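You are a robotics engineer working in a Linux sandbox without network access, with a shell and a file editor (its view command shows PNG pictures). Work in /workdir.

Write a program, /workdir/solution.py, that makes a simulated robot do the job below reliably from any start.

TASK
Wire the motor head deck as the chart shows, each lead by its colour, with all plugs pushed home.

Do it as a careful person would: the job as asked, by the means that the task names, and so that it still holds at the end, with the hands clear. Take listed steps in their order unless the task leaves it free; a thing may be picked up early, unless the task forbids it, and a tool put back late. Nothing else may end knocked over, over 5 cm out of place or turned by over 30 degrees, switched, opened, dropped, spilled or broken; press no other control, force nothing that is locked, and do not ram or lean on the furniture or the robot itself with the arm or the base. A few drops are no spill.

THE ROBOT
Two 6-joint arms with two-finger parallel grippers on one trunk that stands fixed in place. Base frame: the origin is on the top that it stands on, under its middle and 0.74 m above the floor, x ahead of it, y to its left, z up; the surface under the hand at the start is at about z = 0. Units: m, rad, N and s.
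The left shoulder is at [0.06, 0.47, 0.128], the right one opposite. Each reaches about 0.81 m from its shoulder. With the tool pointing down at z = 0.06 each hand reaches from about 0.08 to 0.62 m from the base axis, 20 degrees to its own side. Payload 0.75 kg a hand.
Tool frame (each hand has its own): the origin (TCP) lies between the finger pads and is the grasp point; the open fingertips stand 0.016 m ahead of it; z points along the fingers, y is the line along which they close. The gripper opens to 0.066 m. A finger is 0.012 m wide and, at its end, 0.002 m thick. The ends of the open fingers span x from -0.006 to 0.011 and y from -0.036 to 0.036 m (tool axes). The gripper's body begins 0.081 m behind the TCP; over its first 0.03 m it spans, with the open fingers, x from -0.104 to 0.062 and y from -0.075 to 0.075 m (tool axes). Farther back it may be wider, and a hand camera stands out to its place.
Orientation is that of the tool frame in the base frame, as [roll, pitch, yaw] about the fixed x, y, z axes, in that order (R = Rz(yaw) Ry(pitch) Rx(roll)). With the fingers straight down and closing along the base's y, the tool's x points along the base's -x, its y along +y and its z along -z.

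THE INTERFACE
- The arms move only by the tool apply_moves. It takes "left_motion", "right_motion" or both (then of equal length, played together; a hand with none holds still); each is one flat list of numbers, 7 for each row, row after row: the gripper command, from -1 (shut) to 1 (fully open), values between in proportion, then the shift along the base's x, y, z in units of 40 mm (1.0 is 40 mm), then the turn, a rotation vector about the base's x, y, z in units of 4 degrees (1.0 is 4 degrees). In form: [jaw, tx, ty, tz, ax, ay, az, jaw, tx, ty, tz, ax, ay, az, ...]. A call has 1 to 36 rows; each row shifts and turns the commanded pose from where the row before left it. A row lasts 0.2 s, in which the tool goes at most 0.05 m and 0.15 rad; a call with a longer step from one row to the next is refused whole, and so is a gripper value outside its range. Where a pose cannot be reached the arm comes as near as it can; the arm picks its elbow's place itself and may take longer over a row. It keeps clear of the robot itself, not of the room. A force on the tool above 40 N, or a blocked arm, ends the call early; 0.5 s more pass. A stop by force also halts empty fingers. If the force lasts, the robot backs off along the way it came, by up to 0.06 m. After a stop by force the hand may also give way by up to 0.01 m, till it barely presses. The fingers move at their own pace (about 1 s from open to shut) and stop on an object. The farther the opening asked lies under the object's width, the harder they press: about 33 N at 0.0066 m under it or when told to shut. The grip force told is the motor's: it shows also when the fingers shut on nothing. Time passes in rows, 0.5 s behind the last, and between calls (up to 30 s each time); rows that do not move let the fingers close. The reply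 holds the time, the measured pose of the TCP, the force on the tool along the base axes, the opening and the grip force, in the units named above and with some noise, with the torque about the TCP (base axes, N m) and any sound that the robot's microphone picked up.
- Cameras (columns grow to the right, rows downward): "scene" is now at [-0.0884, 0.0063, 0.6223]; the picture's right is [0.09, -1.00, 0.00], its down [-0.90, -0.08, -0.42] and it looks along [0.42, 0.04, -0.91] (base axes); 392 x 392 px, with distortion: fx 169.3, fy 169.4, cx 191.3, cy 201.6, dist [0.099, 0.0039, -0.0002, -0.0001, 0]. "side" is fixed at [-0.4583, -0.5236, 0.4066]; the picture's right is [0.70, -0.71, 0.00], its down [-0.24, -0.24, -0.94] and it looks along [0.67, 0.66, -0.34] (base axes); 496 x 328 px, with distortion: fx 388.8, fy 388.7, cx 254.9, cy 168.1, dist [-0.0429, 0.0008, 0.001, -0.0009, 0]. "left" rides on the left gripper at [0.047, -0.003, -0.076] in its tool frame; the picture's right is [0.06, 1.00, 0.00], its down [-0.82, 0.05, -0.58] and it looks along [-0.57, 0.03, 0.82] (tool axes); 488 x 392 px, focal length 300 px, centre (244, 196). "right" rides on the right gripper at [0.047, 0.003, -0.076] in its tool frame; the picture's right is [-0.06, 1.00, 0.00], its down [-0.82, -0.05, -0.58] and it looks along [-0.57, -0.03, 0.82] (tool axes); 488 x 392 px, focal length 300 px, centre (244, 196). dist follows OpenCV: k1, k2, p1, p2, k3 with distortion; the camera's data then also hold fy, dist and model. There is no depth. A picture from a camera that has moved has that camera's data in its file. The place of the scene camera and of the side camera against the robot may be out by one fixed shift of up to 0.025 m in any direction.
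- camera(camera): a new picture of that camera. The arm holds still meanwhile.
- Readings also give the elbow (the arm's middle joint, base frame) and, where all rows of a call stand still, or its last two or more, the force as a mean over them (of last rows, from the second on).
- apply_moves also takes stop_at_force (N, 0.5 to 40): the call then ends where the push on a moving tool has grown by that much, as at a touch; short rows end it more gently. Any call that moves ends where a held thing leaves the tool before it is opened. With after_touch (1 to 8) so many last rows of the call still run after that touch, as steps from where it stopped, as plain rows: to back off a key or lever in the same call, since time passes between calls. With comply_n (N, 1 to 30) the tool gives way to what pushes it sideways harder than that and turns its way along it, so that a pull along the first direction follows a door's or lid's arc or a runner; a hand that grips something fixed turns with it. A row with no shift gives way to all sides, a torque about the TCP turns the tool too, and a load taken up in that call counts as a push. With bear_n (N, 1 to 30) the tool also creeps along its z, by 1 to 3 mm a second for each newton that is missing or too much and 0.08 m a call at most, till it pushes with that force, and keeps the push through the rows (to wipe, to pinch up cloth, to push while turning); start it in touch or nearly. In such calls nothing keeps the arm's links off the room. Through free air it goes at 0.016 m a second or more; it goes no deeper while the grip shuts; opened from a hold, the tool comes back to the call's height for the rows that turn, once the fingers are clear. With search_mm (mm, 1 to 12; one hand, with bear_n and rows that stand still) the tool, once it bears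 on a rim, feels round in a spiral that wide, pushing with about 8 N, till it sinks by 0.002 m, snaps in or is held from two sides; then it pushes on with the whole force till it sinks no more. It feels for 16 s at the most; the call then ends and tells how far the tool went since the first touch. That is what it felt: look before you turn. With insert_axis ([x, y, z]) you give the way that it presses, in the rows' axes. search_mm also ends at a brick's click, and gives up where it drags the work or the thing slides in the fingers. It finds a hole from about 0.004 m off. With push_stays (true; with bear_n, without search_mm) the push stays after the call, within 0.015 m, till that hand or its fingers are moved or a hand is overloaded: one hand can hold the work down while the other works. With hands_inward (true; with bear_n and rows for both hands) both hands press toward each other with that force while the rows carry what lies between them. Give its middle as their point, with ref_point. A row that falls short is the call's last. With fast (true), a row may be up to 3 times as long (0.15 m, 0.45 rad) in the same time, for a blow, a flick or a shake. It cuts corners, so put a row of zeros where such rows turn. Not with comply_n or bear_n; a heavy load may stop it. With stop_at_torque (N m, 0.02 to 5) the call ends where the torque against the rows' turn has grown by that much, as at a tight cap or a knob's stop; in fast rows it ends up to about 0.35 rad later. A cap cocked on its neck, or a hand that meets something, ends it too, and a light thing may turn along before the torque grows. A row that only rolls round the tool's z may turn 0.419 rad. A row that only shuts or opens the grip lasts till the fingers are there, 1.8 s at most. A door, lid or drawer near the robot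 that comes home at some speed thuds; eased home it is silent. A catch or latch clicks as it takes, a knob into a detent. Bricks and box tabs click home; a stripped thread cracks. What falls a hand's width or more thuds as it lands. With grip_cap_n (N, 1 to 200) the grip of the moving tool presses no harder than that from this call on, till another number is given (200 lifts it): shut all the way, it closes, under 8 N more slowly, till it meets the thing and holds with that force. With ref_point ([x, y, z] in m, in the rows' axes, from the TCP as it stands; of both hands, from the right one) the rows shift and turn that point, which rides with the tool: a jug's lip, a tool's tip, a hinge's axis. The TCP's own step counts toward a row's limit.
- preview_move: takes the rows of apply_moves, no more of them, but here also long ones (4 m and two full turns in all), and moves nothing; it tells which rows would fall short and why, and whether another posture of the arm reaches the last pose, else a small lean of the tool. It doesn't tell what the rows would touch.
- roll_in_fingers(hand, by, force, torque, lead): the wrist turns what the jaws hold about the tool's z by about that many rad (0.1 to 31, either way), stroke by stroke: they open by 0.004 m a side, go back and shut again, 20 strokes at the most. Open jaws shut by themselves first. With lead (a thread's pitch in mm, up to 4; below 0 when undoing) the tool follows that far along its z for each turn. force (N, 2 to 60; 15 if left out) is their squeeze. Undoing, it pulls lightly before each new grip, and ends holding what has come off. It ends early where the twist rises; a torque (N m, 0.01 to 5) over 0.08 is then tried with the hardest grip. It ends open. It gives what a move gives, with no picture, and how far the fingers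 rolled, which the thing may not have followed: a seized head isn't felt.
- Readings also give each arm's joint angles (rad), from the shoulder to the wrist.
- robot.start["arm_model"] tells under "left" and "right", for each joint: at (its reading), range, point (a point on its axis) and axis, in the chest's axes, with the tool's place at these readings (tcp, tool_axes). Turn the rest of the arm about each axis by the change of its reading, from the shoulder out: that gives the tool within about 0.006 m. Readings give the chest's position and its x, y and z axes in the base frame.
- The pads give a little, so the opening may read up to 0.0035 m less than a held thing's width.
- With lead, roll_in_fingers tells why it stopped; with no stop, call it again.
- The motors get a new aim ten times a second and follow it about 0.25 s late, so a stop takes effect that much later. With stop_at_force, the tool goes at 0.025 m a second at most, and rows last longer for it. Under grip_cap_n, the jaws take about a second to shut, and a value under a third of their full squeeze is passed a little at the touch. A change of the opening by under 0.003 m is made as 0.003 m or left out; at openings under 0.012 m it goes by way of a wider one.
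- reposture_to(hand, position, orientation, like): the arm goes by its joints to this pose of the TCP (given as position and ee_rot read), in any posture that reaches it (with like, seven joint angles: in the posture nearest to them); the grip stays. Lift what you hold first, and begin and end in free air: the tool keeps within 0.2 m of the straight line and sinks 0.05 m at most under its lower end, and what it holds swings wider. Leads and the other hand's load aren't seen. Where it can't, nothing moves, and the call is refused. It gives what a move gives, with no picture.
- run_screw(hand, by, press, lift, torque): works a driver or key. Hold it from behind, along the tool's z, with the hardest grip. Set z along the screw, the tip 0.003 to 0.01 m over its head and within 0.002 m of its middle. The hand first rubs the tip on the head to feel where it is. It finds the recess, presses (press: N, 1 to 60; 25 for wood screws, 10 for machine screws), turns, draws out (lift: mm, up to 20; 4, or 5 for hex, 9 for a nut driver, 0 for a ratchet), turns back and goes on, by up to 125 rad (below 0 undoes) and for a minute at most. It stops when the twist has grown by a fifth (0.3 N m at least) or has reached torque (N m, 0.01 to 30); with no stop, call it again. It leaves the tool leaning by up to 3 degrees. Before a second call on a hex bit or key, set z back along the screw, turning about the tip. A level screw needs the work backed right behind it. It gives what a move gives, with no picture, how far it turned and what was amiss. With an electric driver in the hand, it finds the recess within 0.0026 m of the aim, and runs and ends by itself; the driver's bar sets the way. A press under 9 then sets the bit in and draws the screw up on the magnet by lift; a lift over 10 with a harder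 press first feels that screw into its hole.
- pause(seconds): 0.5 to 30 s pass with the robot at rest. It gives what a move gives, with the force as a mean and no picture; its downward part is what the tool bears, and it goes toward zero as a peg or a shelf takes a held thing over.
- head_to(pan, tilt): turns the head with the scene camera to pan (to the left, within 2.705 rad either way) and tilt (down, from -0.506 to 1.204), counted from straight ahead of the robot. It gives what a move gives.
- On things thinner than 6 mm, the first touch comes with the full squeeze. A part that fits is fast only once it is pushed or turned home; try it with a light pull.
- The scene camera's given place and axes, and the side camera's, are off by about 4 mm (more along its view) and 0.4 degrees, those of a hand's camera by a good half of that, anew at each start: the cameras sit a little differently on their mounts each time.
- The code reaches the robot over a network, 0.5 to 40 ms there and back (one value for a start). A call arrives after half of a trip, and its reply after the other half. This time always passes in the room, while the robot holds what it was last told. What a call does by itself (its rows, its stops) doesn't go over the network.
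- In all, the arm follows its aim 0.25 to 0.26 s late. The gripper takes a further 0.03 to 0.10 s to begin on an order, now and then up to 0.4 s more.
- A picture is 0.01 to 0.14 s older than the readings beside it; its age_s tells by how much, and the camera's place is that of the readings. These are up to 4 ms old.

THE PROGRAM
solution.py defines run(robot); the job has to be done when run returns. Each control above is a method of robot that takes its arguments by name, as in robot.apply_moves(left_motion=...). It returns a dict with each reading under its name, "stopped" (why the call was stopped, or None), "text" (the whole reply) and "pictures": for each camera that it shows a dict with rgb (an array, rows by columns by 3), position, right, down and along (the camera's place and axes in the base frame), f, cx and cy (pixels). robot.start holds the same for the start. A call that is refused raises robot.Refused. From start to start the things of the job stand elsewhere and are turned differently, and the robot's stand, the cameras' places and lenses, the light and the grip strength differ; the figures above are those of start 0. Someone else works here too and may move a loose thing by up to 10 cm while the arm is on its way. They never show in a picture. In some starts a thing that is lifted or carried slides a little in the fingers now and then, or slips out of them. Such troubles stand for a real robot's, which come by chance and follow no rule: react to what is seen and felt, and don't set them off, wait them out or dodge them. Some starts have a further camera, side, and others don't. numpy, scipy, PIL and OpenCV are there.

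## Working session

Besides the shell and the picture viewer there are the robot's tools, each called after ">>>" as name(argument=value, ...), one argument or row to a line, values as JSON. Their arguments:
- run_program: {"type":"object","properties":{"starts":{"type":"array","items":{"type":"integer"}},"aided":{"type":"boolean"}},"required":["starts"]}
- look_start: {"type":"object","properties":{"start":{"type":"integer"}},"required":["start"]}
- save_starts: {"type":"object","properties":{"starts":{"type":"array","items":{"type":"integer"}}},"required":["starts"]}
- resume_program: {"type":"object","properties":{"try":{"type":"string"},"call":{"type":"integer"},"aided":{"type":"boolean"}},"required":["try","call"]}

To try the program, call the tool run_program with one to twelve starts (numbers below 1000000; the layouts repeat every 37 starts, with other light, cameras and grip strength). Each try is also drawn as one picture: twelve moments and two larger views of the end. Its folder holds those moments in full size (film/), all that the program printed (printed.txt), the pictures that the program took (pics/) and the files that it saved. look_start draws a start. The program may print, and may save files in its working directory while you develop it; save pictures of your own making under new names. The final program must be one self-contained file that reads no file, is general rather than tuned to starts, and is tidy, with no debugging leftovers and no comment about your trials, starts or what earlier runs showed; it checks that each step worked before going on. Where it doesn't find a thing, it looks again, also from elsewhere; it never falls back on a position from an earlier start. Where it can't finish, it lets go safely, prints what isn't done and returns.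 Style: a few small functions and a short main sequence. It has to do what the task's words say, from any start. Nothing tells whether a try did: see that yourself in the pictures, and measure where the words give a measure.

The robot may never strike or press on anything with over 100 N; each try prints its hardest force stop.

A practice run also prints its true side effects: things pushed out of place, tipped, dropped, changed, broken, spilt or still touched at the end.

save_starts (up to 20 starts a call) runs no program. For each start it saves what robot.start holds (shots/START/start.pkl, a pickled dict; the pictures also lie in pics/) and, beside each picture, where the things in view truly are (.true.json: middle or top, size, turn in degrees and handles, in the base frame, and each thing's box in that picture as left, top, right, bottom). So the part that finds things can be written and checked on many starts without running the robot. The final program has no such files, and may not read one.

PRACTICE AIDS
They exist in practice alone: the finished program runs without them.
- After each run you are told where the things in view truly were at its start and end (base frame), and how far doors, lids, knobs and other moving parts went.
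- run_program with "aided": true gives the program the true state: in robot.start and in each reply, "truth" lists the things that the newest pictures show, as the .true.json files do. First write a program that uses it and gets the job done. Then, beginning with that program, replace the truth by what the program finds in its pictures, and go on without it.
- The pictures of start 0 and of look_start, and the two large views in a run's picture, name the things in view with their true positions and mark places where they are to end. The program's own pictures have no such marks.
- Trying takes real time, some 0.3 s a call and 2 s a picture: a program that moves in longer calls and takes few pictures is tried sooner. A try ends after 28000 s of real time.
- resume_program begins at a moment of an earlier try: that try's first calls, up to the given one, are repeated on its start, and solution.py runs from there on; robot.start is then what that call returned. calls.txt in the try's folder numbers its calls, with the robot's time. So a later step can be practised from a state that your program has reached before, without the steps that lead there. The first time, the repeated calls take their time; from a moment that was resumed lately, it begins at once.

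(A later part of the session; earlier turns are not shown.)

```bash
cd /workdir; ls; wc -l src/*.py; cat build.sh; cat src/a_kin.py src/b_arm.py
```

```text
__pycache__
build.sh
dev
mont.py
pics
runs
shots
solution.py
src
src_v1
src_v2
src_v3
src_v4
start0
tmp
   92 src/a_kin.py
  150 src/b_arm.py
  159 src/c_deck.py
   69 src/d_cal.py
   63 src/d_room.py
  158 src/e_see.py
  203 src/f_pick.py
  231 src/g_plug.py
 1125 total
#!/bin/bash
# build.sh extra files...: core modules + extras -> solution.py
cd /workdir; cat src/[a-y]_*.py "$@" > solution.py; python3 -m py_compile solution.py
"""Wires the motor head deck as its chart shows."""
import itertools

import cv2
import numpy as np
from scipy.optimize import least_squares
from scipy.spatial.transform import Rotation

X, Y, Z = np.eye(3)
MM = 0.001
DEG = np.pi / 180


# ---------------------------------------------------------------- frames and kinematics

def turn(vector):
    return cv2.Rodrigues(np.array(vector, float))[0]


def turn_of(matrix):
    return Rotation.from_matrix(matrix).as_rotvec()


def frame(axes=np.eye(3), origin=(0, 0, 0)):
    pose = np.eye(4)
    pose[:3, :3], pose[:3, 3] = axes, origin
    return pose


def carry(pose, points):
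    return np.asarray(points) @ pose[:3, :3].T + pose[:3, 3]


def shifted(pose, by):
    return frame(pose[:3, :3], pose[:3, 3] + by)


def step_between(start, end):
    return np.r_[end[:3, 3] - start[:3, 3], turn_of(end[:3, :3] @ start[:3, :3].T)]


def unit(vector):
    return np.asarray(vector, float) / np.linalg.norm(vector)


def bearing(vector):
    return np.arctan2(vector[1], vector[0])


def level(angle):
    return np.array([np.cos(angle), np.sin(angle), 0])


def heading_of(pose):
    return bearing(pose[:, 0])


def hand_pose(heading, lean, place, point=(0, 0, 0)):
    """Fingers down and tipped by lean toward the camera's side, which faces heading; the tool's point is at place."""
    axes = turn(heading * Z) @ np.diag([1, -1, -1]) @ turn(lean * Y)
    return frame(axes, place - axes @ point)


SHOULDER = np.array([0.06, 0.47, 0.128])
LINKS = np.array([[0, 0, 0], [0.05955, 0, 0.3], [0.2, 0, 0], [0.1, 0, 0], [0.1047, 0, 0], [0.095, 0, 0]])
FLANGE = turn(np.pi / 2 * Y)
LOWEST = np.array([-3.0, -1.78, 0.6, -1.5, 0.35, -3.05])
HIGHEST = np.array([3.0, 1.2, 3.0, 1.5, 2.17, 3.05])


def chain(q, side):
    """The tool's pose and its Jacobian at the joint angles q."""
    axes, place, screws = np.eye(3), SHOULDER * [1, side, 1], []
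    for axis, angle, link in zip((-side * Z, Y, Y, -side * X, Y, -side * X), q - [0, 0, np.pi / 2, 0, 0, 0], LINKS):
        screws.append((axes @ axis, place))
        axes = axes @ turn(axis * angle)
        place = place + axes @ link
    spin, pivot = np.transpose(screws, (1, 0, 2))
    return frame(axes @ FLANGE, place), np.c_[np.cross(spin, place - pivot), spin].T


def joints_for(pose, side):
    """Joint angles for a pose of the tool, with the forearm the right way up."""
    wrist = carry(pose, -LINKS[4:, 0].sum() * Z) - SHOULDER * [1, side, 1]
    upper, fore, span = np.linalg.norm(LINKS[1]), LINKS[2:4, 0].sum(), np.linalg.norm(wrist)
    swing, rise = np.arctan2(wrist[1], wrist[0]), np.arcsin(wrist[2] / span)
    shoulder = np.arctan2(LINKS[1, 2], LINKS[1, 0]) - rise - np.arccos(min(1, (upper**2 + span**2 - fore**2) / (2 * upper * span)))
    pitch = np.arccos(min(1, (fore**2 + span**2 - upper**2) / (2 * fore * span))) - rise
    m = (turn(swing * Z) @ turn(pitch * Y)).T @ pose[:3, :3] @ FLANGE.T
    s = 1 if m[2, 0] < 0 else -1
    return np.array([-side * swing, shoulder, pitch - shoulder + np.pi / 2, -side * np.arctan2(s * m[1, 0], -s * m[2, 0]),
                     s * np.arccos(np.clip(m[0, 0], -1, 1)), -side * np.arctan2(s * m[0, 1], s * m[0, 2])])


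# ---------------------------------------------------------------- cameras and arms

OPEN, ROW = 0.066, np.repeat([0.04, 4 * DEG], 3)


class Trouble(Exception):
    """A step did not do what it should."""


class View:
    """A picture with the pose and the lens of its camera."""

    def __init__(self, picture, before=np.eye(4), after=np.eye(4)):
        self.rgb = np.asarray(picture["rgb"])
        u, _, v = np.linalg.svd(np.c_[picture["right"], picture["down"], picture["along"]])
        self.given = frame(u @ v, picture["position"])
        self.pose = before @ self.given @ after
        self.focal, self.centre = picture["f"], np.array([picture["cx"], picture["cy"]]) - 0.5
        self.lens = np.array(picture.get("dist", np.zeros(5)), float)

    def project(self, points, pose=None):
        pose = self.pose if pose is None else pose
        seen = (points - pose[:3, 3]) @ pose[:3, :3]
        return seen[..., :2] / np.maximum(seen[..., 2:], MM) * self.focal + self.centre

    def on_level(self, pixels, height):
        flat = (np.array(pixels, float) - self.centre) / self.focal
        rays = cv2.undistortPoints(flat.reshape(-1, 1, 2), np.eye(3), self.lens)[:, 0]
        rays = np.c_[rays, np.ones(len(rays))] @ self.pose[:3, :3].T
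        return self.pose[:3, 3] + rays * (height - self.pose[2, 3]) / np.minimum(rays[:, 2:], -1e-3)


class Arm:
    """One arm, driven in true poses: its readings are corrected by the calibration in self.errors."""
    STIFFNESS = np.array([150, 200, 210, 60, 100, 10])
    STICTION = np.array([5, 9, 8, 3.5, 3, 5]) * 1e-3
    SLACK = np.array([1.2, 1.5, 1.5, 2.5, 2.5, 10]) * 1e-3
    WEIGHT, WEIGHT_AT = 7.5 * Z, -0.144 * Z

    def __init__(self, robot, name, side):
        self.robot, self.name, self.side = robot, name, side
        self.shoulder = SHOULDER * [1, side, 1]
        self.errors, self.drag, self.heard = np.zeros(12), np.zeros(6), ""
        self.read(robot.start)
        self.command, self.opening = self.reading, self.width
        self.nominal_mount = np.linalg.inv(self.reading) @ View(robot.start["pictures"][name]).pose
        self.retrim()

    def read(self, reply):
        self.reading = frame(Rotation.from_euler("xyz", reply[self.name + "_ee_rot"]).as_matrix(), reply[self.name + "_position"])
        self.width, self.force = reply[self.name + "_gripper_width"], np.array(reply[self.name + "_ft_force"])
        self.heard += reply.get("heard", "")
        rounded = np.delete(reply[self.name + "_joint angles"], 2)
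        pose, jacobian = chain(rounded, self.side)
        self.q = rounded + np.clip(np.linalg.lstsq(jacobian, step_between(pose, self.reading))[0], -0.001, 0.001)

    def tool(self, q=None, errors=None):
        return chain((self.q if q is None else q) + (self.errors if errors is None else errors)[:6], self.side)[0]

    def mount(self):
        return self.nominal_mount @ frame(turn(self.errors[6:9]), self.errors[9:])

    def joints(self, pose):
        return joints_for(pose, self.side) - self.errors[:6]

    def reaches(self, pose):
        q = self.joints(pose)
        return np.all((q > LOWEST) & (q < HIGHEST))

    def clears_itself(self, *poses):
        commands = [self.command, *(self.lead(self.joints(shifted(pose, 0.004 * unit(self.shoulder - pose[:3, 3])))) for pose in poses)]
        rows = [np.r_[-0.3, step_between(*pair) / ROW] for pair in zip(commands, commands[1:])]
        return "body" not in self.robot.preview_move(**{self.name + "_motion": np.ravel(rows).tolist()})["text"]

    def look(self):
        reply = self.robot.camera(camera=self.name)
        view = View(reply["pictures"][self.name], self.tool() @ np.linalg.inv(chain(self.q, self.side)[0]), np.linalg.inv(self.nominal_mount) @ self.mount())
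        view.q = self.q
        view.tool, view.mount = self.tool(), self.mount()  # dev
        return view

    def play(self, commands=(), rest=0, **options):
        """Commands these poses one after the other, then rests; tells whether nothing stopped it."""
        jaw, rows = np.clip(self.opening / 0.033 - 1, -1, 1), []
        for command in commands:
            step = step_between(self.command, command)
            count = int(max(np.linalg.norm(step[:3]) / 0.049, np.linalg.norm(step[3:]) / 0.148)) + 1
            rows += [np.r_[jaw, step / count / ROW]] * count
            self.command = command
        rows += [np.r_[jaw, np.zeros(6)]] * rest
        for first in range(0, len(rows), 36):
            reply = self.robot.apply_moves(**{self.name + "_motion": np.ravel(rows[first:first + 36]).tolist()}, **options)
            self.read(reply)
            if reply["stopped"] or "out of reach" in reply["text"] or "bear_n" in options:
                self.command, self.drag = self.reading, np.zeros(6)
                self.retrim()
                return False
        return True

    def lead(self, q, push=np.zeros(3), point=np.zeros(3)):
        """The pose at which the soft joints must aim to stand at q against weight, friction and a push at the tool's point."""
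        pose, jacobian = chain(q + self.errors[:6], self.side)
        load = sum(np.r_[force, np.cross(pose[:3, :3] @ at, force)] for force, at in ((self.WEIGHT, self.WEIGHT_AT), (push, point)))
        return chain(q + jacobian.T @ load / self.STIFFNESS + self.drag * self.STICTION, self.side)[0]

    def retrim(self):
        """Takes note of how far the command lies from what the arm, in free air, should need."""
        pose = self.lead(self.q)
        self.trim = pose[:3, :3].T @ self.command[:3, :3], self.command[:3, 3] - pose[:3, 3]

    def way(self, poses, step):
        """Joint angles along straight ways of the tool through these poses."""
        way = [self.q]
        for pose in poses:
            q, goal = way[-1], self.joints(pose)
            start, end = (chain(angles, self.side)[0][:3, 3] for angles in (q, goal))
            count = int(max(np.linalg.norm(end - start) / step, np.abs(goal - q).max() / 0.13)) + 1
            for part in np.arange(1, count + 1) / count:
                way.append(joints_for(frame(chain(q + (goal - q) * part, self.side)[0][:3, :3], start + (end - start) * part), self.side))
        return way

    def follow(self, way, *push, **options):
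        commands = []
        for before, q in zip(way, way[1:]):
            self.drag = np.clip(self.drag + (q - before) / 0.001, -1, 1)
            commands.append(shifted(self.lead(q, *push) @ frame(self.trim[0]), self.trim[1]))
        return self.play(commands, **options)

    def press(self, poses, force, point, step=0.03, **options):
        """Goes through the poses in touch with something, pushing with that force at the tool's point."""
        return self.follow(self.way(poses, step), force, point, **options)

    def move(self, *poses, step=0.035, way=None):
        if not self.follow(way or self.way(poses, step)):
            raise Trouble(f"the {self.name} arm was stopped on its way")
        self.retrim()

    def settle(self, pose, point, within=MM, tries=3):
        """Moves in free air till the tool's point is that near its place."""
        self.move(pose, step=0.02)
        goal = self.joints(pose)
        for _ in range(tries):
            if np.linalg.norm(carry(self.tool(), point) - carry(pose, point)) > within:
                self.move(way=[self.q, np.where(abs(goal - self.q) > self.SLACK, goal, self.q)])

    def grip(self, opening, rest=1):
        self.opening = opening
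        self.play(rest=rest)
```

```bash
cd /workdir; cat src/g_plug.py
```

```text
# ---------------------------------------------------------------- carrying a plug to its socket

def gap(points, *line):
    """The least distance, seen from above, between the points and a line with corners."""
    along = np.concatenate([np.linspace(a, b, 40) for a, b in zip(line, line[1:])])
    return min((np.linalg.norm((along - point)[:, :2], axis=1).min() for point in points), default=1)


def choose_pose(arm, deck, socket, held, anchor, tried):
    """The hand's pose at the socket from which the cord runs to its anchor clear of this socket and of the empty ones."""
    def merit(pose):
        loop = place - 0.03 * level(heading_of(pose))
        again = sum(np.cos(heading_of(pose) - heading_of(other)) > 0.8 for other in tried)
        facing = level(heading_of(pose)) @ level(bearing(arm.shoulder - place))
        return min(gap(empty, place, loop, anchor), 0.015) + min(gap([place], loop, anchor), 0.022) + 0.004 * facing - 0.03 * again

    place, empty = deck.sockets[socket], [other for name, other in deck.sockets.items() if name not in {*deck.filled, socket}]
    return max(socket_poses(arm, deck, socket, held), key=merit)


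def raised_pose(arm, place, height, like):
    """The hand high over that place, tipped toward its shoulder, with its wrist rolled as in the other pose."""
    for lower, lean in itertools.product((0, 0.03, 0.06), (30, 45, 60)):
        pose = hand_pose(bearing(arm.shoulder - place), -lean * DEG, np.r_[place[:2], height - lower], PAD)
        if arm.reaches(pose):
            return arm.tool(np.r_[arm.joints(pose)[:5], arm.joints(like)[5]])
    raise Trouble("the lead cannot be lifted high enough")


def lay_out(arm, deck, lead, pose, spot):
    """Lifts the lead till it hangs free, and lays its other plug down at the spot, pin outward, on the way to the pose."""
    outward, start = unit((spot - pose[:3, 3]) * [1, 1, 0]), arm.tool()[:3, 3]
    spot = spot + 0.04 * level(heading_of(pose))
    if deck.covers(start):
        arm.move(raised_pose(arm, start, lead.length + 0.11, pose), step=0.02)
    arm.move(raised_pose(arm, spot + 0.025 * outward, lead.length + 0.08, pose), step=0.025)
    arm.play(rest=5)
    keep_scene(arm, "hang")
    check_grip(arm)
    arm.move(raised_pose(arm, spot + 0.025 * outward, lead.length + 0.025, pose), raised_pose(arm, spot - 0.04 * outward, lead.length - 0.03, pose),
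             shifted(pose, 0.05 * Z + 0.015 * outward), shifted(pose, 0.02 * Z), step=0.02)


def carry_over(arm, deck, socket, held, pose, anchor):
    """Carries a lead's second plug to just above its socket, past the first on the side that keeps the cord behind the fingers."""
    place, here = deck.sockets[socket], carry(arm.tool(), held[:3, 3])
    over = [shifted(pose, np.r_[stop[:2], 0.11] - place) for stop in (here, *(anchor + far * level(heading_of(pose)) for far in (0.07, 0.05, 0.03)), place)]
    start, passes = ([stop for stop in stops if deck.suits(arm, stop)][:1] for stops in (over[:1], over[1:-1]))
    arm.move(shifted(arm.tool(), (0.1 - here[2]) * Z), *start, *passes, over[-1], shifted(pose, 0.02 * Z))


# ---------------------------------------------------------------- plugging in and out

def depth(arm, deck, socket, tip):
    return deck.sockets[socket][2] - carry(arm.tool(), tip)[2]


def probe(arm, deck, socket, tip, pose):
    """Sets the pin down at the pose and leans on it lightly; tells whether it sinks in."""
    for height in (0.01, 0.006, 0.003):
        arm.move(shifted(pose, height * Z))
    arm.press([shifted(pose, -MM * Z)], 0 * Z, tip)
    axes = turn(heading_of(pose) * Z)
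    text = [(carry(arm.tool(), tip) - carry(pose, tip)) @ axes / MM]
    for push in (7, 7, 8, 10, 12):
        before = depth(arm, deck, socket, tip)
        arm.press([arm.tool()], -push * Z, tip)
        text += [(carry(arm.tool(), tip) - carry(pose, tip)) @ axes / MM, arm.force @ axes]
        if depth(arm, deck, socket, tip) > 0.005 or depth(arm, deck, socket, tip) < before + MM and arm.force[2] > 7.5:
            break
    note("probe", "YES" if depth(arm, deck, socket, tip) > 0.004 else "NO ", *text, true_plug(arm, arm.colour))
    return depth(arm, deck, socket, tip) > 0.004


def feel_for_socket(arm, deck, socket, held, pose):
    """Looks for the hole and probes there till the pin goes in; tells whether it did."""
    tip, place = held[:3, 3], deck.sockets[socket]
    arm.move(shifted(pose, 0.014 * Z))
    view = arm.look()
    keep(view=view.pose, tool=view.tool, mount=view.mount, tag="over", colour=arm.colour, socket=socket, held=held)
    check_grip(arm)
    clear, hole = see_hole(view, place)
    note("over", socket, round(float(clear), 2), (hole - place)[:2] / MM, true_plug(arm, arm.colour))
    aim = (hole if clear > 0.6 else place) - place
    return any(probe(arm, deck, socket, tip, shifted(pose, aim + turn(heading_of(pose) * Z)[:, :2] @ aside * MM))
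               for aside in ((0, 0), (0, 0), (-1.5, 0), (1.5, 0), (0, 1.3), (0, -1.3), (-3, 0), (3, 0), (0, 0)))


def push_home(arm, deck, socket, tip):
    """Pushes straight down, harder and harder, till the plug has snapped in and is seated; tells whether it did."""
    home, push = shifted(arm.tool(), (depth(arm, deck, socket, tip) - PIN) * Z), -8 * Z
    for _ in range(9):
        if not arm.press([home], push, tip):
            break
        note("push", push, (carry(arm.tool(), tip) - deck.sockets[socket]) / MM, arm.force)
        if arm.force[2] > (28 if "snap" in arm.heard else 35) or depth(arm, deck, socket, tip) > PIN + 0.006:
            break
        push = push + 0.5 * arm.force * [1, 1, 0] - min(7, 37 - arm.force[2]) * Z
    arm.press([arm.tool()], -2 * Z, tip)
    return "snap" in arm.heard


def clear_of(pose):
    """The way of the open fingers from a standing plug."""
    return shifted(pose, 0.025 * Z - 0.02 * pose[:3, 2]), shifted(pose, 0.06 * Z - 0.04 * pose[:3, 2])


def let_go(arm):
    arm.grip(0.02)
    arm.move(*clear_of(arm.tool()))


def pull_out(arm, deck, socket, tip):
    """Pulls the held plug straight up, harder and harder, till it is free."""
    start = arm.tool()
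    for pull in range(4, 36, 7):
        if depth(arm, deck, socket, tip) > 0.005:
            arm.press([shifted(start, 0.004 * Z)], pull * Z, tip)
    arm.press([shifted(start, 0.035 * Z)], 0 * Z, tip, step=0.02)
    arm.retrim()


def grip_standing(arm, deck, socket):
    """Grips the plug that stands in the socket; gives its pose in the hand."""
    held, before = held_pose(best_slant(arm, deck, socket)), deck.filled[socket]
    pose = shifted(max(socket_poses(arm, deck, socket, held), key=lambda pose: pose[:2, 0] @ before[:2, 0]), -PIN * Z)
    near, far = clear_of(pose)
    arm.opening = 0.021
    travel(arm, far, 0.17)
    arm.settle(near, PAD)
    arm.press([pose], 0 * Z, PAD, step=0.01)
    arm.grip(0, 3)
    note("unplug", (arm.tool() - pose)[:3, 3] / MM, arm.width / MM)
    if not 0.0085 < arm.width < 0.013:
        let_go(arm)
        raise Trouble(f"the plug in {socket} could not be gripped")
    return frame(held[:3, :3], carry(np.linalg.inv(arm.tool()), deck.sockets[socket] - PIN * Z) * [1, 0, 1])


def unplug(arm, deck, socket):
    """Takes a plug out of its socket again and gives its pose in the hand; one that will not come is pushed back home."""
    arm.heard = ""
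    for _ in range(3):
        held = grip_standing(arm, deck, socket)
        pull_out(arm, deck, socket, held[:3, 3])
        if "pop" in arm.heard:
            note("pulled", true_plug(arm, arm.colour))
            del deck.filled[socket]
            return held
        let_go(arm)
    push_home(arm, deck, socket, grip_standing(arm, deck, socket)[:3, 3])
    let_go(arm)
    raise Trouble(f"the plug did not come out of {socket}")


def plug_in(arm, deck, lead, socket, held, lane):
    """Brings the held plug into the socket and lets go of it once it is home."""
    first, tried = [deck.sockets[name] for name in lead.sockets if name in deck.filled], []
    for attempt in range(4):
        check_grip(arm)
        if attempt:
            held = measure_held(arm, deck, lane.angles[0])
        held = stand_up(arm, deck, socket, held, lane.angles)
        pose = choose_pose(arm, deck, socket, held, first[0] if first else lane.spot, tried)
        note("route", round(np.degrees(heading_of(pose) - bearing(arm.shoulder - deck.sockets[socket]) + np.pi) % 360 - 180))
        if first:
            carry_over(arm, deck, socket, held, pose, first[0])
        else:
            lay_out(arm, deck, lead, pose, lane.spot)
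        lead.place, arm.heard = lane.spot, ""
        home = feel_for_socket(arm, deck, socket, held, pose) and push_home(arm, deck, socket, held[:3, 3])
        keep_view(arm, "home" if home else "failed", colour=arm.colour, socket=socket, held=held)
        note("HOME" if home else "FAILED", true_plug(arm, arm.colour))
        if home:
            deck.filled[socket] = pose
            return let_go(arm)
        pull_out(arm, deck, socket, held[:3, 3])
        tried.append(pose)
    raise Trouble(f"the plug did not go into {socket}")


def lay_down(arm, deck, spot):
    """Puts what the hand may hold on the bench at the spot, and lifts the hand."""
    if arm.opening == 0 and arm.width > 0.001:
        outward = unit(spot - deck.middle)
        pose = hand_pose(bearing(outward), 15 * DEG, spot - 0.02 * outward + 0.04 * Z)
        travel(arm, pose, 0.14 if deck.covers(arm.tool()[:3, 3]) else 0.08)
    arm.grip(0.025)
    rise(arm, 0.15)


def connect(arms, deck, lead):
    """Puts one more plug of this lead into a socket, or brings the lead to where that can be done."""
    arm = arms[int(lead.place[1] < deck.middle[1])]
    arm.colour = lead.colour  # dev
    near, far = sorted(lead.sockets, key=lambda name: (name not in deck.filled, np.linalg.norm(deck.sockets[name] - deck.rim(100 * DEG * arm.side))))
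    begun = near in deck.filled
    make_way(arms, arm)
    lane = Lane(arm, deck, lead, near)
    places = [lead.place, *sorted(search_places(deck, arm), key=lambda place: np.linalg.norm(place - lead.place))[:2 if begun else 6]]
    note("=====", lead.colour, far if begun else near, "misses", lead.misses)

    def benches():
        return itertools.chain([lane.bench], (survey(arm, deck, place) for place in places))

    plug = find_loose(arm, deck, lead, benches(), BenchView.plugs) if lead.misses % 3 < 2 else None
    try:
        if plug is not None:
            lead.place = carry(plug, -0.03 * X)
            plug_in(arm, deck, lead, far if begun else near, take(arm, deck, lead, plug), lane)
        elif begun:
            plug_in(arm, deck, lead, near, unplug(arm, deck, near), lane)
        elif (cord := find_loose(arm, deck, lead, benches(), BenchView.cords)) is not None:
            shift_lead(arm, deck, lead, cord, lane.spot)
        else:
            find_leads(arms, deck, [lead])
        lead.misses = 0
    finally:
        lay_down(arm, deck, lane.spot)


def wire(arms, deck, lead):
    for _ in range(9):
        if not set(lead.sockets) <= set(deck.filled):
            try:
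                connect(arms, deck, lead)
            except Trouble as trouble:
                note("TROUBLE", trouble)
                lead.misses += 1
```

```bash
cd /workdir; cat src/f_pick.py
```

```text
# ---------------------------------------------------------------- taking up a plug

class Lead:
    """A lead, the two sockets that it joins, and where it was seen last."""
    SLACK = 0.16

    def __init__(self, colour, sockets, deck):
        self.colour, self.sockets, self.place, self.misses = colour, sockets, None, 0
        self.length = np.linalg.norm(deck.sockets[sockets[0]] - deck.sockets[sockets[1]]) + self.SLACK


def survey(arm, deck, place):
    """Looks down on the bench at that place."""
    arm.opening = OPEN
    travel(arm, looking_pose(arm, place * [1, 1, 0] + [-0.03, 0, 0.28], place * [1, 1, 0] + 0.02 * X, np.pi), 0.17)
    view = arm.look()
    keep(view=view.pose, tool=view.tool, tag="survey")
    return BenchView(view, deck)


def search_places(deck, arm):
    near = deck.middle[1] + 0.19 * arm.side
    return [np.array([x, y, 0]) for x, y in ((0.33, near), (0.1, near - 0.03 * arm.side), (0.12, 0.28 * arm.side), (0.27, 0.33 * arm.side), (0.28, 0.46 * arm.side), (0.42, 0.36 * arm.side))]


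def find_leads(arms, deck, leads):
    """Notes where each lead's plugs lie."""
    best = {}
    for arm in arms:
        make_way(arms, arm)
        for place in search_places(deck, arm):
            bench = survey(arm, deck, place)
            for lead in leads:
                for score, plug in bench.plugs(lead.colour):
                    if score > best.get(lead, 0):
                        best[lead], lead.place = score, carry(plug, -0.03 * X)


def pick_pose(arm, deck, plug, leans=(30, 22, 15, 8, 0, -10)):
    """The hand's pose with its fingertips on the bench on both sides of the lying plug, or None."""
    fingertips = np.array([[x, y, 0.016] for x in (-0.006, 0.006) for y in (-0.013, 0.013)])
    for twist, lean in itertools.product((0, 7, -7, 14, -14), leans):
        pose = hand_pose(heading_of(plug) + twist * DEG, lean * DEG, carry(plug, (PIN + BODY / 2 - GRIP) * X), PAD)
        pose[2, 3] -= carry(pose, fingertips)[:, 2].min()
        free = not deck.covers(carry(pose, np.r_[fingertips, fingertips * [1.5, 1.2, 0]]), 2 * MM).any()
        if free and deck.suits(arm, pose, shifted(pose, 0.07 * Z)) and arm.clears_itself(*(shifted(pose, up * Z) for up in (0.15, 0.07, 0))):
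            return pose


def crowding(bench, plug):
    return max(bench.clutter(plug @ frame(origin=[-0.006, y, 0]), 0.009, 0.003) for y in (-0.012, 0.012))


def find_loose(arm, deck, lead, benches, finder):
    """The pose of a plug or a stretch of cord that the hand can take, from the first of these pictures that shows one, or None."""
    for bench in benches:
        found = sorted(finder(bench, lead.colour)[:60], key=lambda fit: crowding(bench, fit[1]) - fit[0])
        note("survey", lead.colour, [(round(float(s), 2), (deck.local(p[:3, 3])[:2] / MM).round().tolist(), round(heading_of(p) / DEG), round(float(crowding(bench, p)), 2)) for s, p in found[:3]])
        for _, pose in found[lead.misses % 2:] + found[:1]:
            if crowding(bench, pose) < 0.5 and pick_pose(arm, deck, pose) is not None:
                return pose


def close_in(arm, deck, lead, thing, finder):
    """Looks at the lying thing from close by till the hand hovers right over it; gives its pose and the pose to grip it in."""
    pose = pick_pose(arm, deck, thing)
    for _ in range(3):
        if pose is None:
            break
        travel(arm, shifted(pose, 0.07 * Z), 0.15 if np.linalg.norm((arm.tool() - pose)[:2, 3]) > 0.05 else 0)
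        view = arm.look()
        keep(view=view.pose, tool=view.tool, tag="hover", colour=lead.colour)
        near = finder(BenchView(view, deck), lead.colour, thing[:3, 3], 0.03)
        if not near:
            raise Trouble("it is no longer where it was")
        before, thing = thing, min(near, key=lambda fit: np.linalg.norm((fit[1] - thing)[:3] @ [0.05, 0, 0, 10]) - fit[0])[1]
        note(lead.colour, "hover", round(near[0][0], 2), (thing - before)[:2, 3] / MM, round(heading_of(thing) / DEG))
        pose = pick_pose(arm, deck, thing)
        if pose is not None and thing[:3, 0] @ before[:3, 0] > 0.95 and np.linalg.norm((thing - before)[:3, 3]) < 0.015:
            return thing, pose
    raise Trouble("the hand could not get over it")


def pinch(arm, pose, thinnest, thickest):
    """Sets the fingertips down at the pose and shuts them on a thing of that thickness."""
    arm.opening = 0.021
    arm.settle(shifted(pose, 0.02 * Z), PAD, 1.5 * MM)
    arm.press([pose], -2 * Z, PAD, step=0.01)
    note("down", (arm.tool() - pose)[:3, 3] / MM @ pose[:3, :3], "lean", round(np.arcsin(pose[2, 0]) / DEG))
    if arm.tool()[2, 3] > pose[2, 3] + 0.005:
        raise Trouble("the fingers met something beside it")
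    arm.grip(0, 3)
    note("width", arm.width / MM)
    if not thinnest < arm.width < thickest:
        arm.grip(0.021)
        raise Trouble("the fingers did not get it alone")


def take(arm, deck, lead, plug):
    """Grips the lying plug and lifts it; gives its pose in the hand."""
    plug, pose = close_in(arm, deck, lead, plug, BenchView.plugs)
    pinch(arm, pose, 0.0085, 0.013)
    held = np.linalg.inv(arm.tool()) @ plug @ frame(origin=(PIN + BODY / 2) * X)
    rise(arm, 0.045)
    return frame(held_pose(slant_of(held))[:3, :3], held[:3, 3] * [1, 0, 1])


def shift_lead(arm, deck, lead, cord, spot):
    """Draws a lead whose plugs cannot be taken to a free spot, by its cord."""
    pinch(arm, close_in(arm, deck, lead, cord, BenchView.cords)[1], 0.001, 0.006)
    pose = arm.tool()
    way = (spot - pose[:3, 3]) * [1, 1, 0]
    arm.move(shifted(pose, 0.08 * Z), shifted(pose, way + 0.08 * Z))
    lead.place = spot


def check_grip(arm):
    if arm.width < 0.008:
        raise Trouble("the plug slipped out of the fingers")


# ---------------------------------------------------------------- standing a plug up in the fingers

def swing_poses(deck, held, slant, angle):
    """The hand's poses that keep the pin's tip at the foot of the rim while the plug turns in the fingers to that slant."""
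    foot, pad, now = deck.rim(angle, MM) + 0.002 * Z, carry(held, -GRIP * X), slant_of(held)
    return [hand_pose(heading_of(deck.pose) + angle + np.pi, (25 * DEG - b) / 3, foot, pad + GRIP * np.array([np.sin(b), 0, np.cos(b)]))
            for b in np.linspace(now, slant, int(abs(now - slant) / (7 * DEG)) + 2)]


class Lane:
    """The free bench on one side of the deck: angles at which the hand can work at the rim, and a spot for a lead's loose end."""

    def __init__(self, arm, deck, lead, socket):
        def cost(angle, beyond, along, across, pull):
            patch = frame(deck.pose[:3, :3] @ turn(angle * Z), deck.rim(angle, beyond))
            return self.bench.clutter(patch, along, across, lead.colour) + pull * np.linalg.norm((patch[:3, 3] - deck.sockets[socket])[:2])

        self.bench = survey(arm, deck, deck.middle + [0, 0.21 * arm.side, 0])
        angles = np.radians([*range(72, 130, 7), 152, 160, 170]) * arm.side
        self.angles = sorted((angle for angle in angles if deck.suits(arm, *swing_poses(deck, held_pose(80 * DEG), 25 * DEG, angle))),
                             key=lambda angle: cost(angle, 0.022, 0.018, 0.01, 3))
        spots = [(angle, beyond) for angle in np.radians(range(85, 135, 5)) * arm.side for beyond in (0.08, 0.1, 0.12)
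                 if np.linalg.norm((deck.rim(angle, beyond) - arm.shoulder)[:2]) > 0.21]
        self.spot = deck.rim(*min(spots, key=lambda spot: cost(*spot, 0.04, 0.03, 1)))
        note("lane", np.degrees(self.angles[:3]), deck.local(self.spot)[:2] / MM)


def turn_upright(arm, deck, held, slant, angle):
    """With a light grip, sets the pin against the deck's rim and swings the hand over it."""
    swing, inward = swing_poses(deck, held, slant, angle), unit(deck.middle - deck.rim(angle))
    start = shifted(swing[0], 0.002 * Z - 0.007 * inward)
    travel(arm, shifted(start, 0.025 * Z - 0.005 * inward), 0.08)
    arm.settle(start, held[:3, 3], 1.5 * MM, 2)
    arm.play(rest=1, grip_cap_n=8)
    arm.press([swing[0], *swing], 3 * inward, held[:3, 3])
    note("swing", round(angle / DEG), (arm.tool() - swing[-1])[:3, 3] / MM @ turn(heading_of(swing[0]) * Z), arm.force)
    arm.press([shifted(swing[-1], -0.008 * inward)], 0 * Z, PAD, grip_cap_n=200)


def measure_held(arm, deck, angle):
    """Looks at the held plug against the bench beside the deck; gives its pose in the hand."""
    views, usual = [], held_pose(30 * DEG)[:3, 3]
    for aside, beyond in ((-3.5, 0.022), (3.5, 0.04), (-7, 0.055), (8, 0.02)):
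        pose = hand_pose(heading_of(deck.pose) + angle + np.pi, 0, deck.rim(angle + aside * DEG, beyond) + 0.035 * Z, usual)
        travel(arm, pose, 0.14 if np.linalg.norm((arm.tool() - pose)[:2, 3]) > 0.07 else 0)
        check_grip(arm)
        views.append(arm.look())
        keep(view=views[-1].pose, tool=arm.tool(), mount=arm.mount(), tag="pivoted", colour=arm.colour, n=len(views))
        if len(views) > 1:
            score, held = see_held(views, arm.mount(), arm.width)
            note("held", round(score, 1), "slant", round(slant_of(held) / DEG), "slid", (carry(held, -GRIP * X) - PAD) @ held[:3, :3] / MM, true_held(arm, held))
            if score > (5, 4.5, 3.4)[len(views) - 2]:
                return held
    raise Trouble("the plug was not made out in the fingers")


def socket_poses(arm, deck, socket, held):
    """The hand's poses that stand the held plug on the socket, those that face the shoulder first."""
    place = deck.sockets[socket]
    poses = [hand_pose(bearing(arm.shoulder - place) + aside * DEG, -slant_of(held), place, held[:3, 3]) for aside in sorted(range(-90, 91, 10), key=abs)]
    return [pose for pose in poses if deck.suits(arm, shifted(pose, -0.02 * Z), shifted(pose, 0.07 * Z))]


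def best_slant(arm, deck, socket):
    for slant in np.arange(30, 56, 4) * DEG:
        if all(socket_poses(arm, deck, socket, held_pose(slant + change)) for change in (-5 * DEG, 2 * DEG)):
            return slant
    raise Trouble(f"{socket} is out of the {arm.name} hand's reach")


def stand_up(arm, deck, socket, held, angles):
    """Turns the plug in the fingers till it can be stood on the socket; gives its pose in the hand."""
    slant = best_slant(arm, deck, socket)
    for attempt in range(4):
        if slant_of(held) < slant + 9 * DEG and socket_poses(arm, deck, socket, held):
            return held
        if not slant < slant_of(held) < 87 * DEG or attempt == 3:
            raise Trouble("the plug does not sit in the fingers as needed")
        turn_upright(arm, deck, held, slant, angles[attempt % len(angles)])
        held = measure_held(arm, deck, angles[attempt % len(angles)])
```

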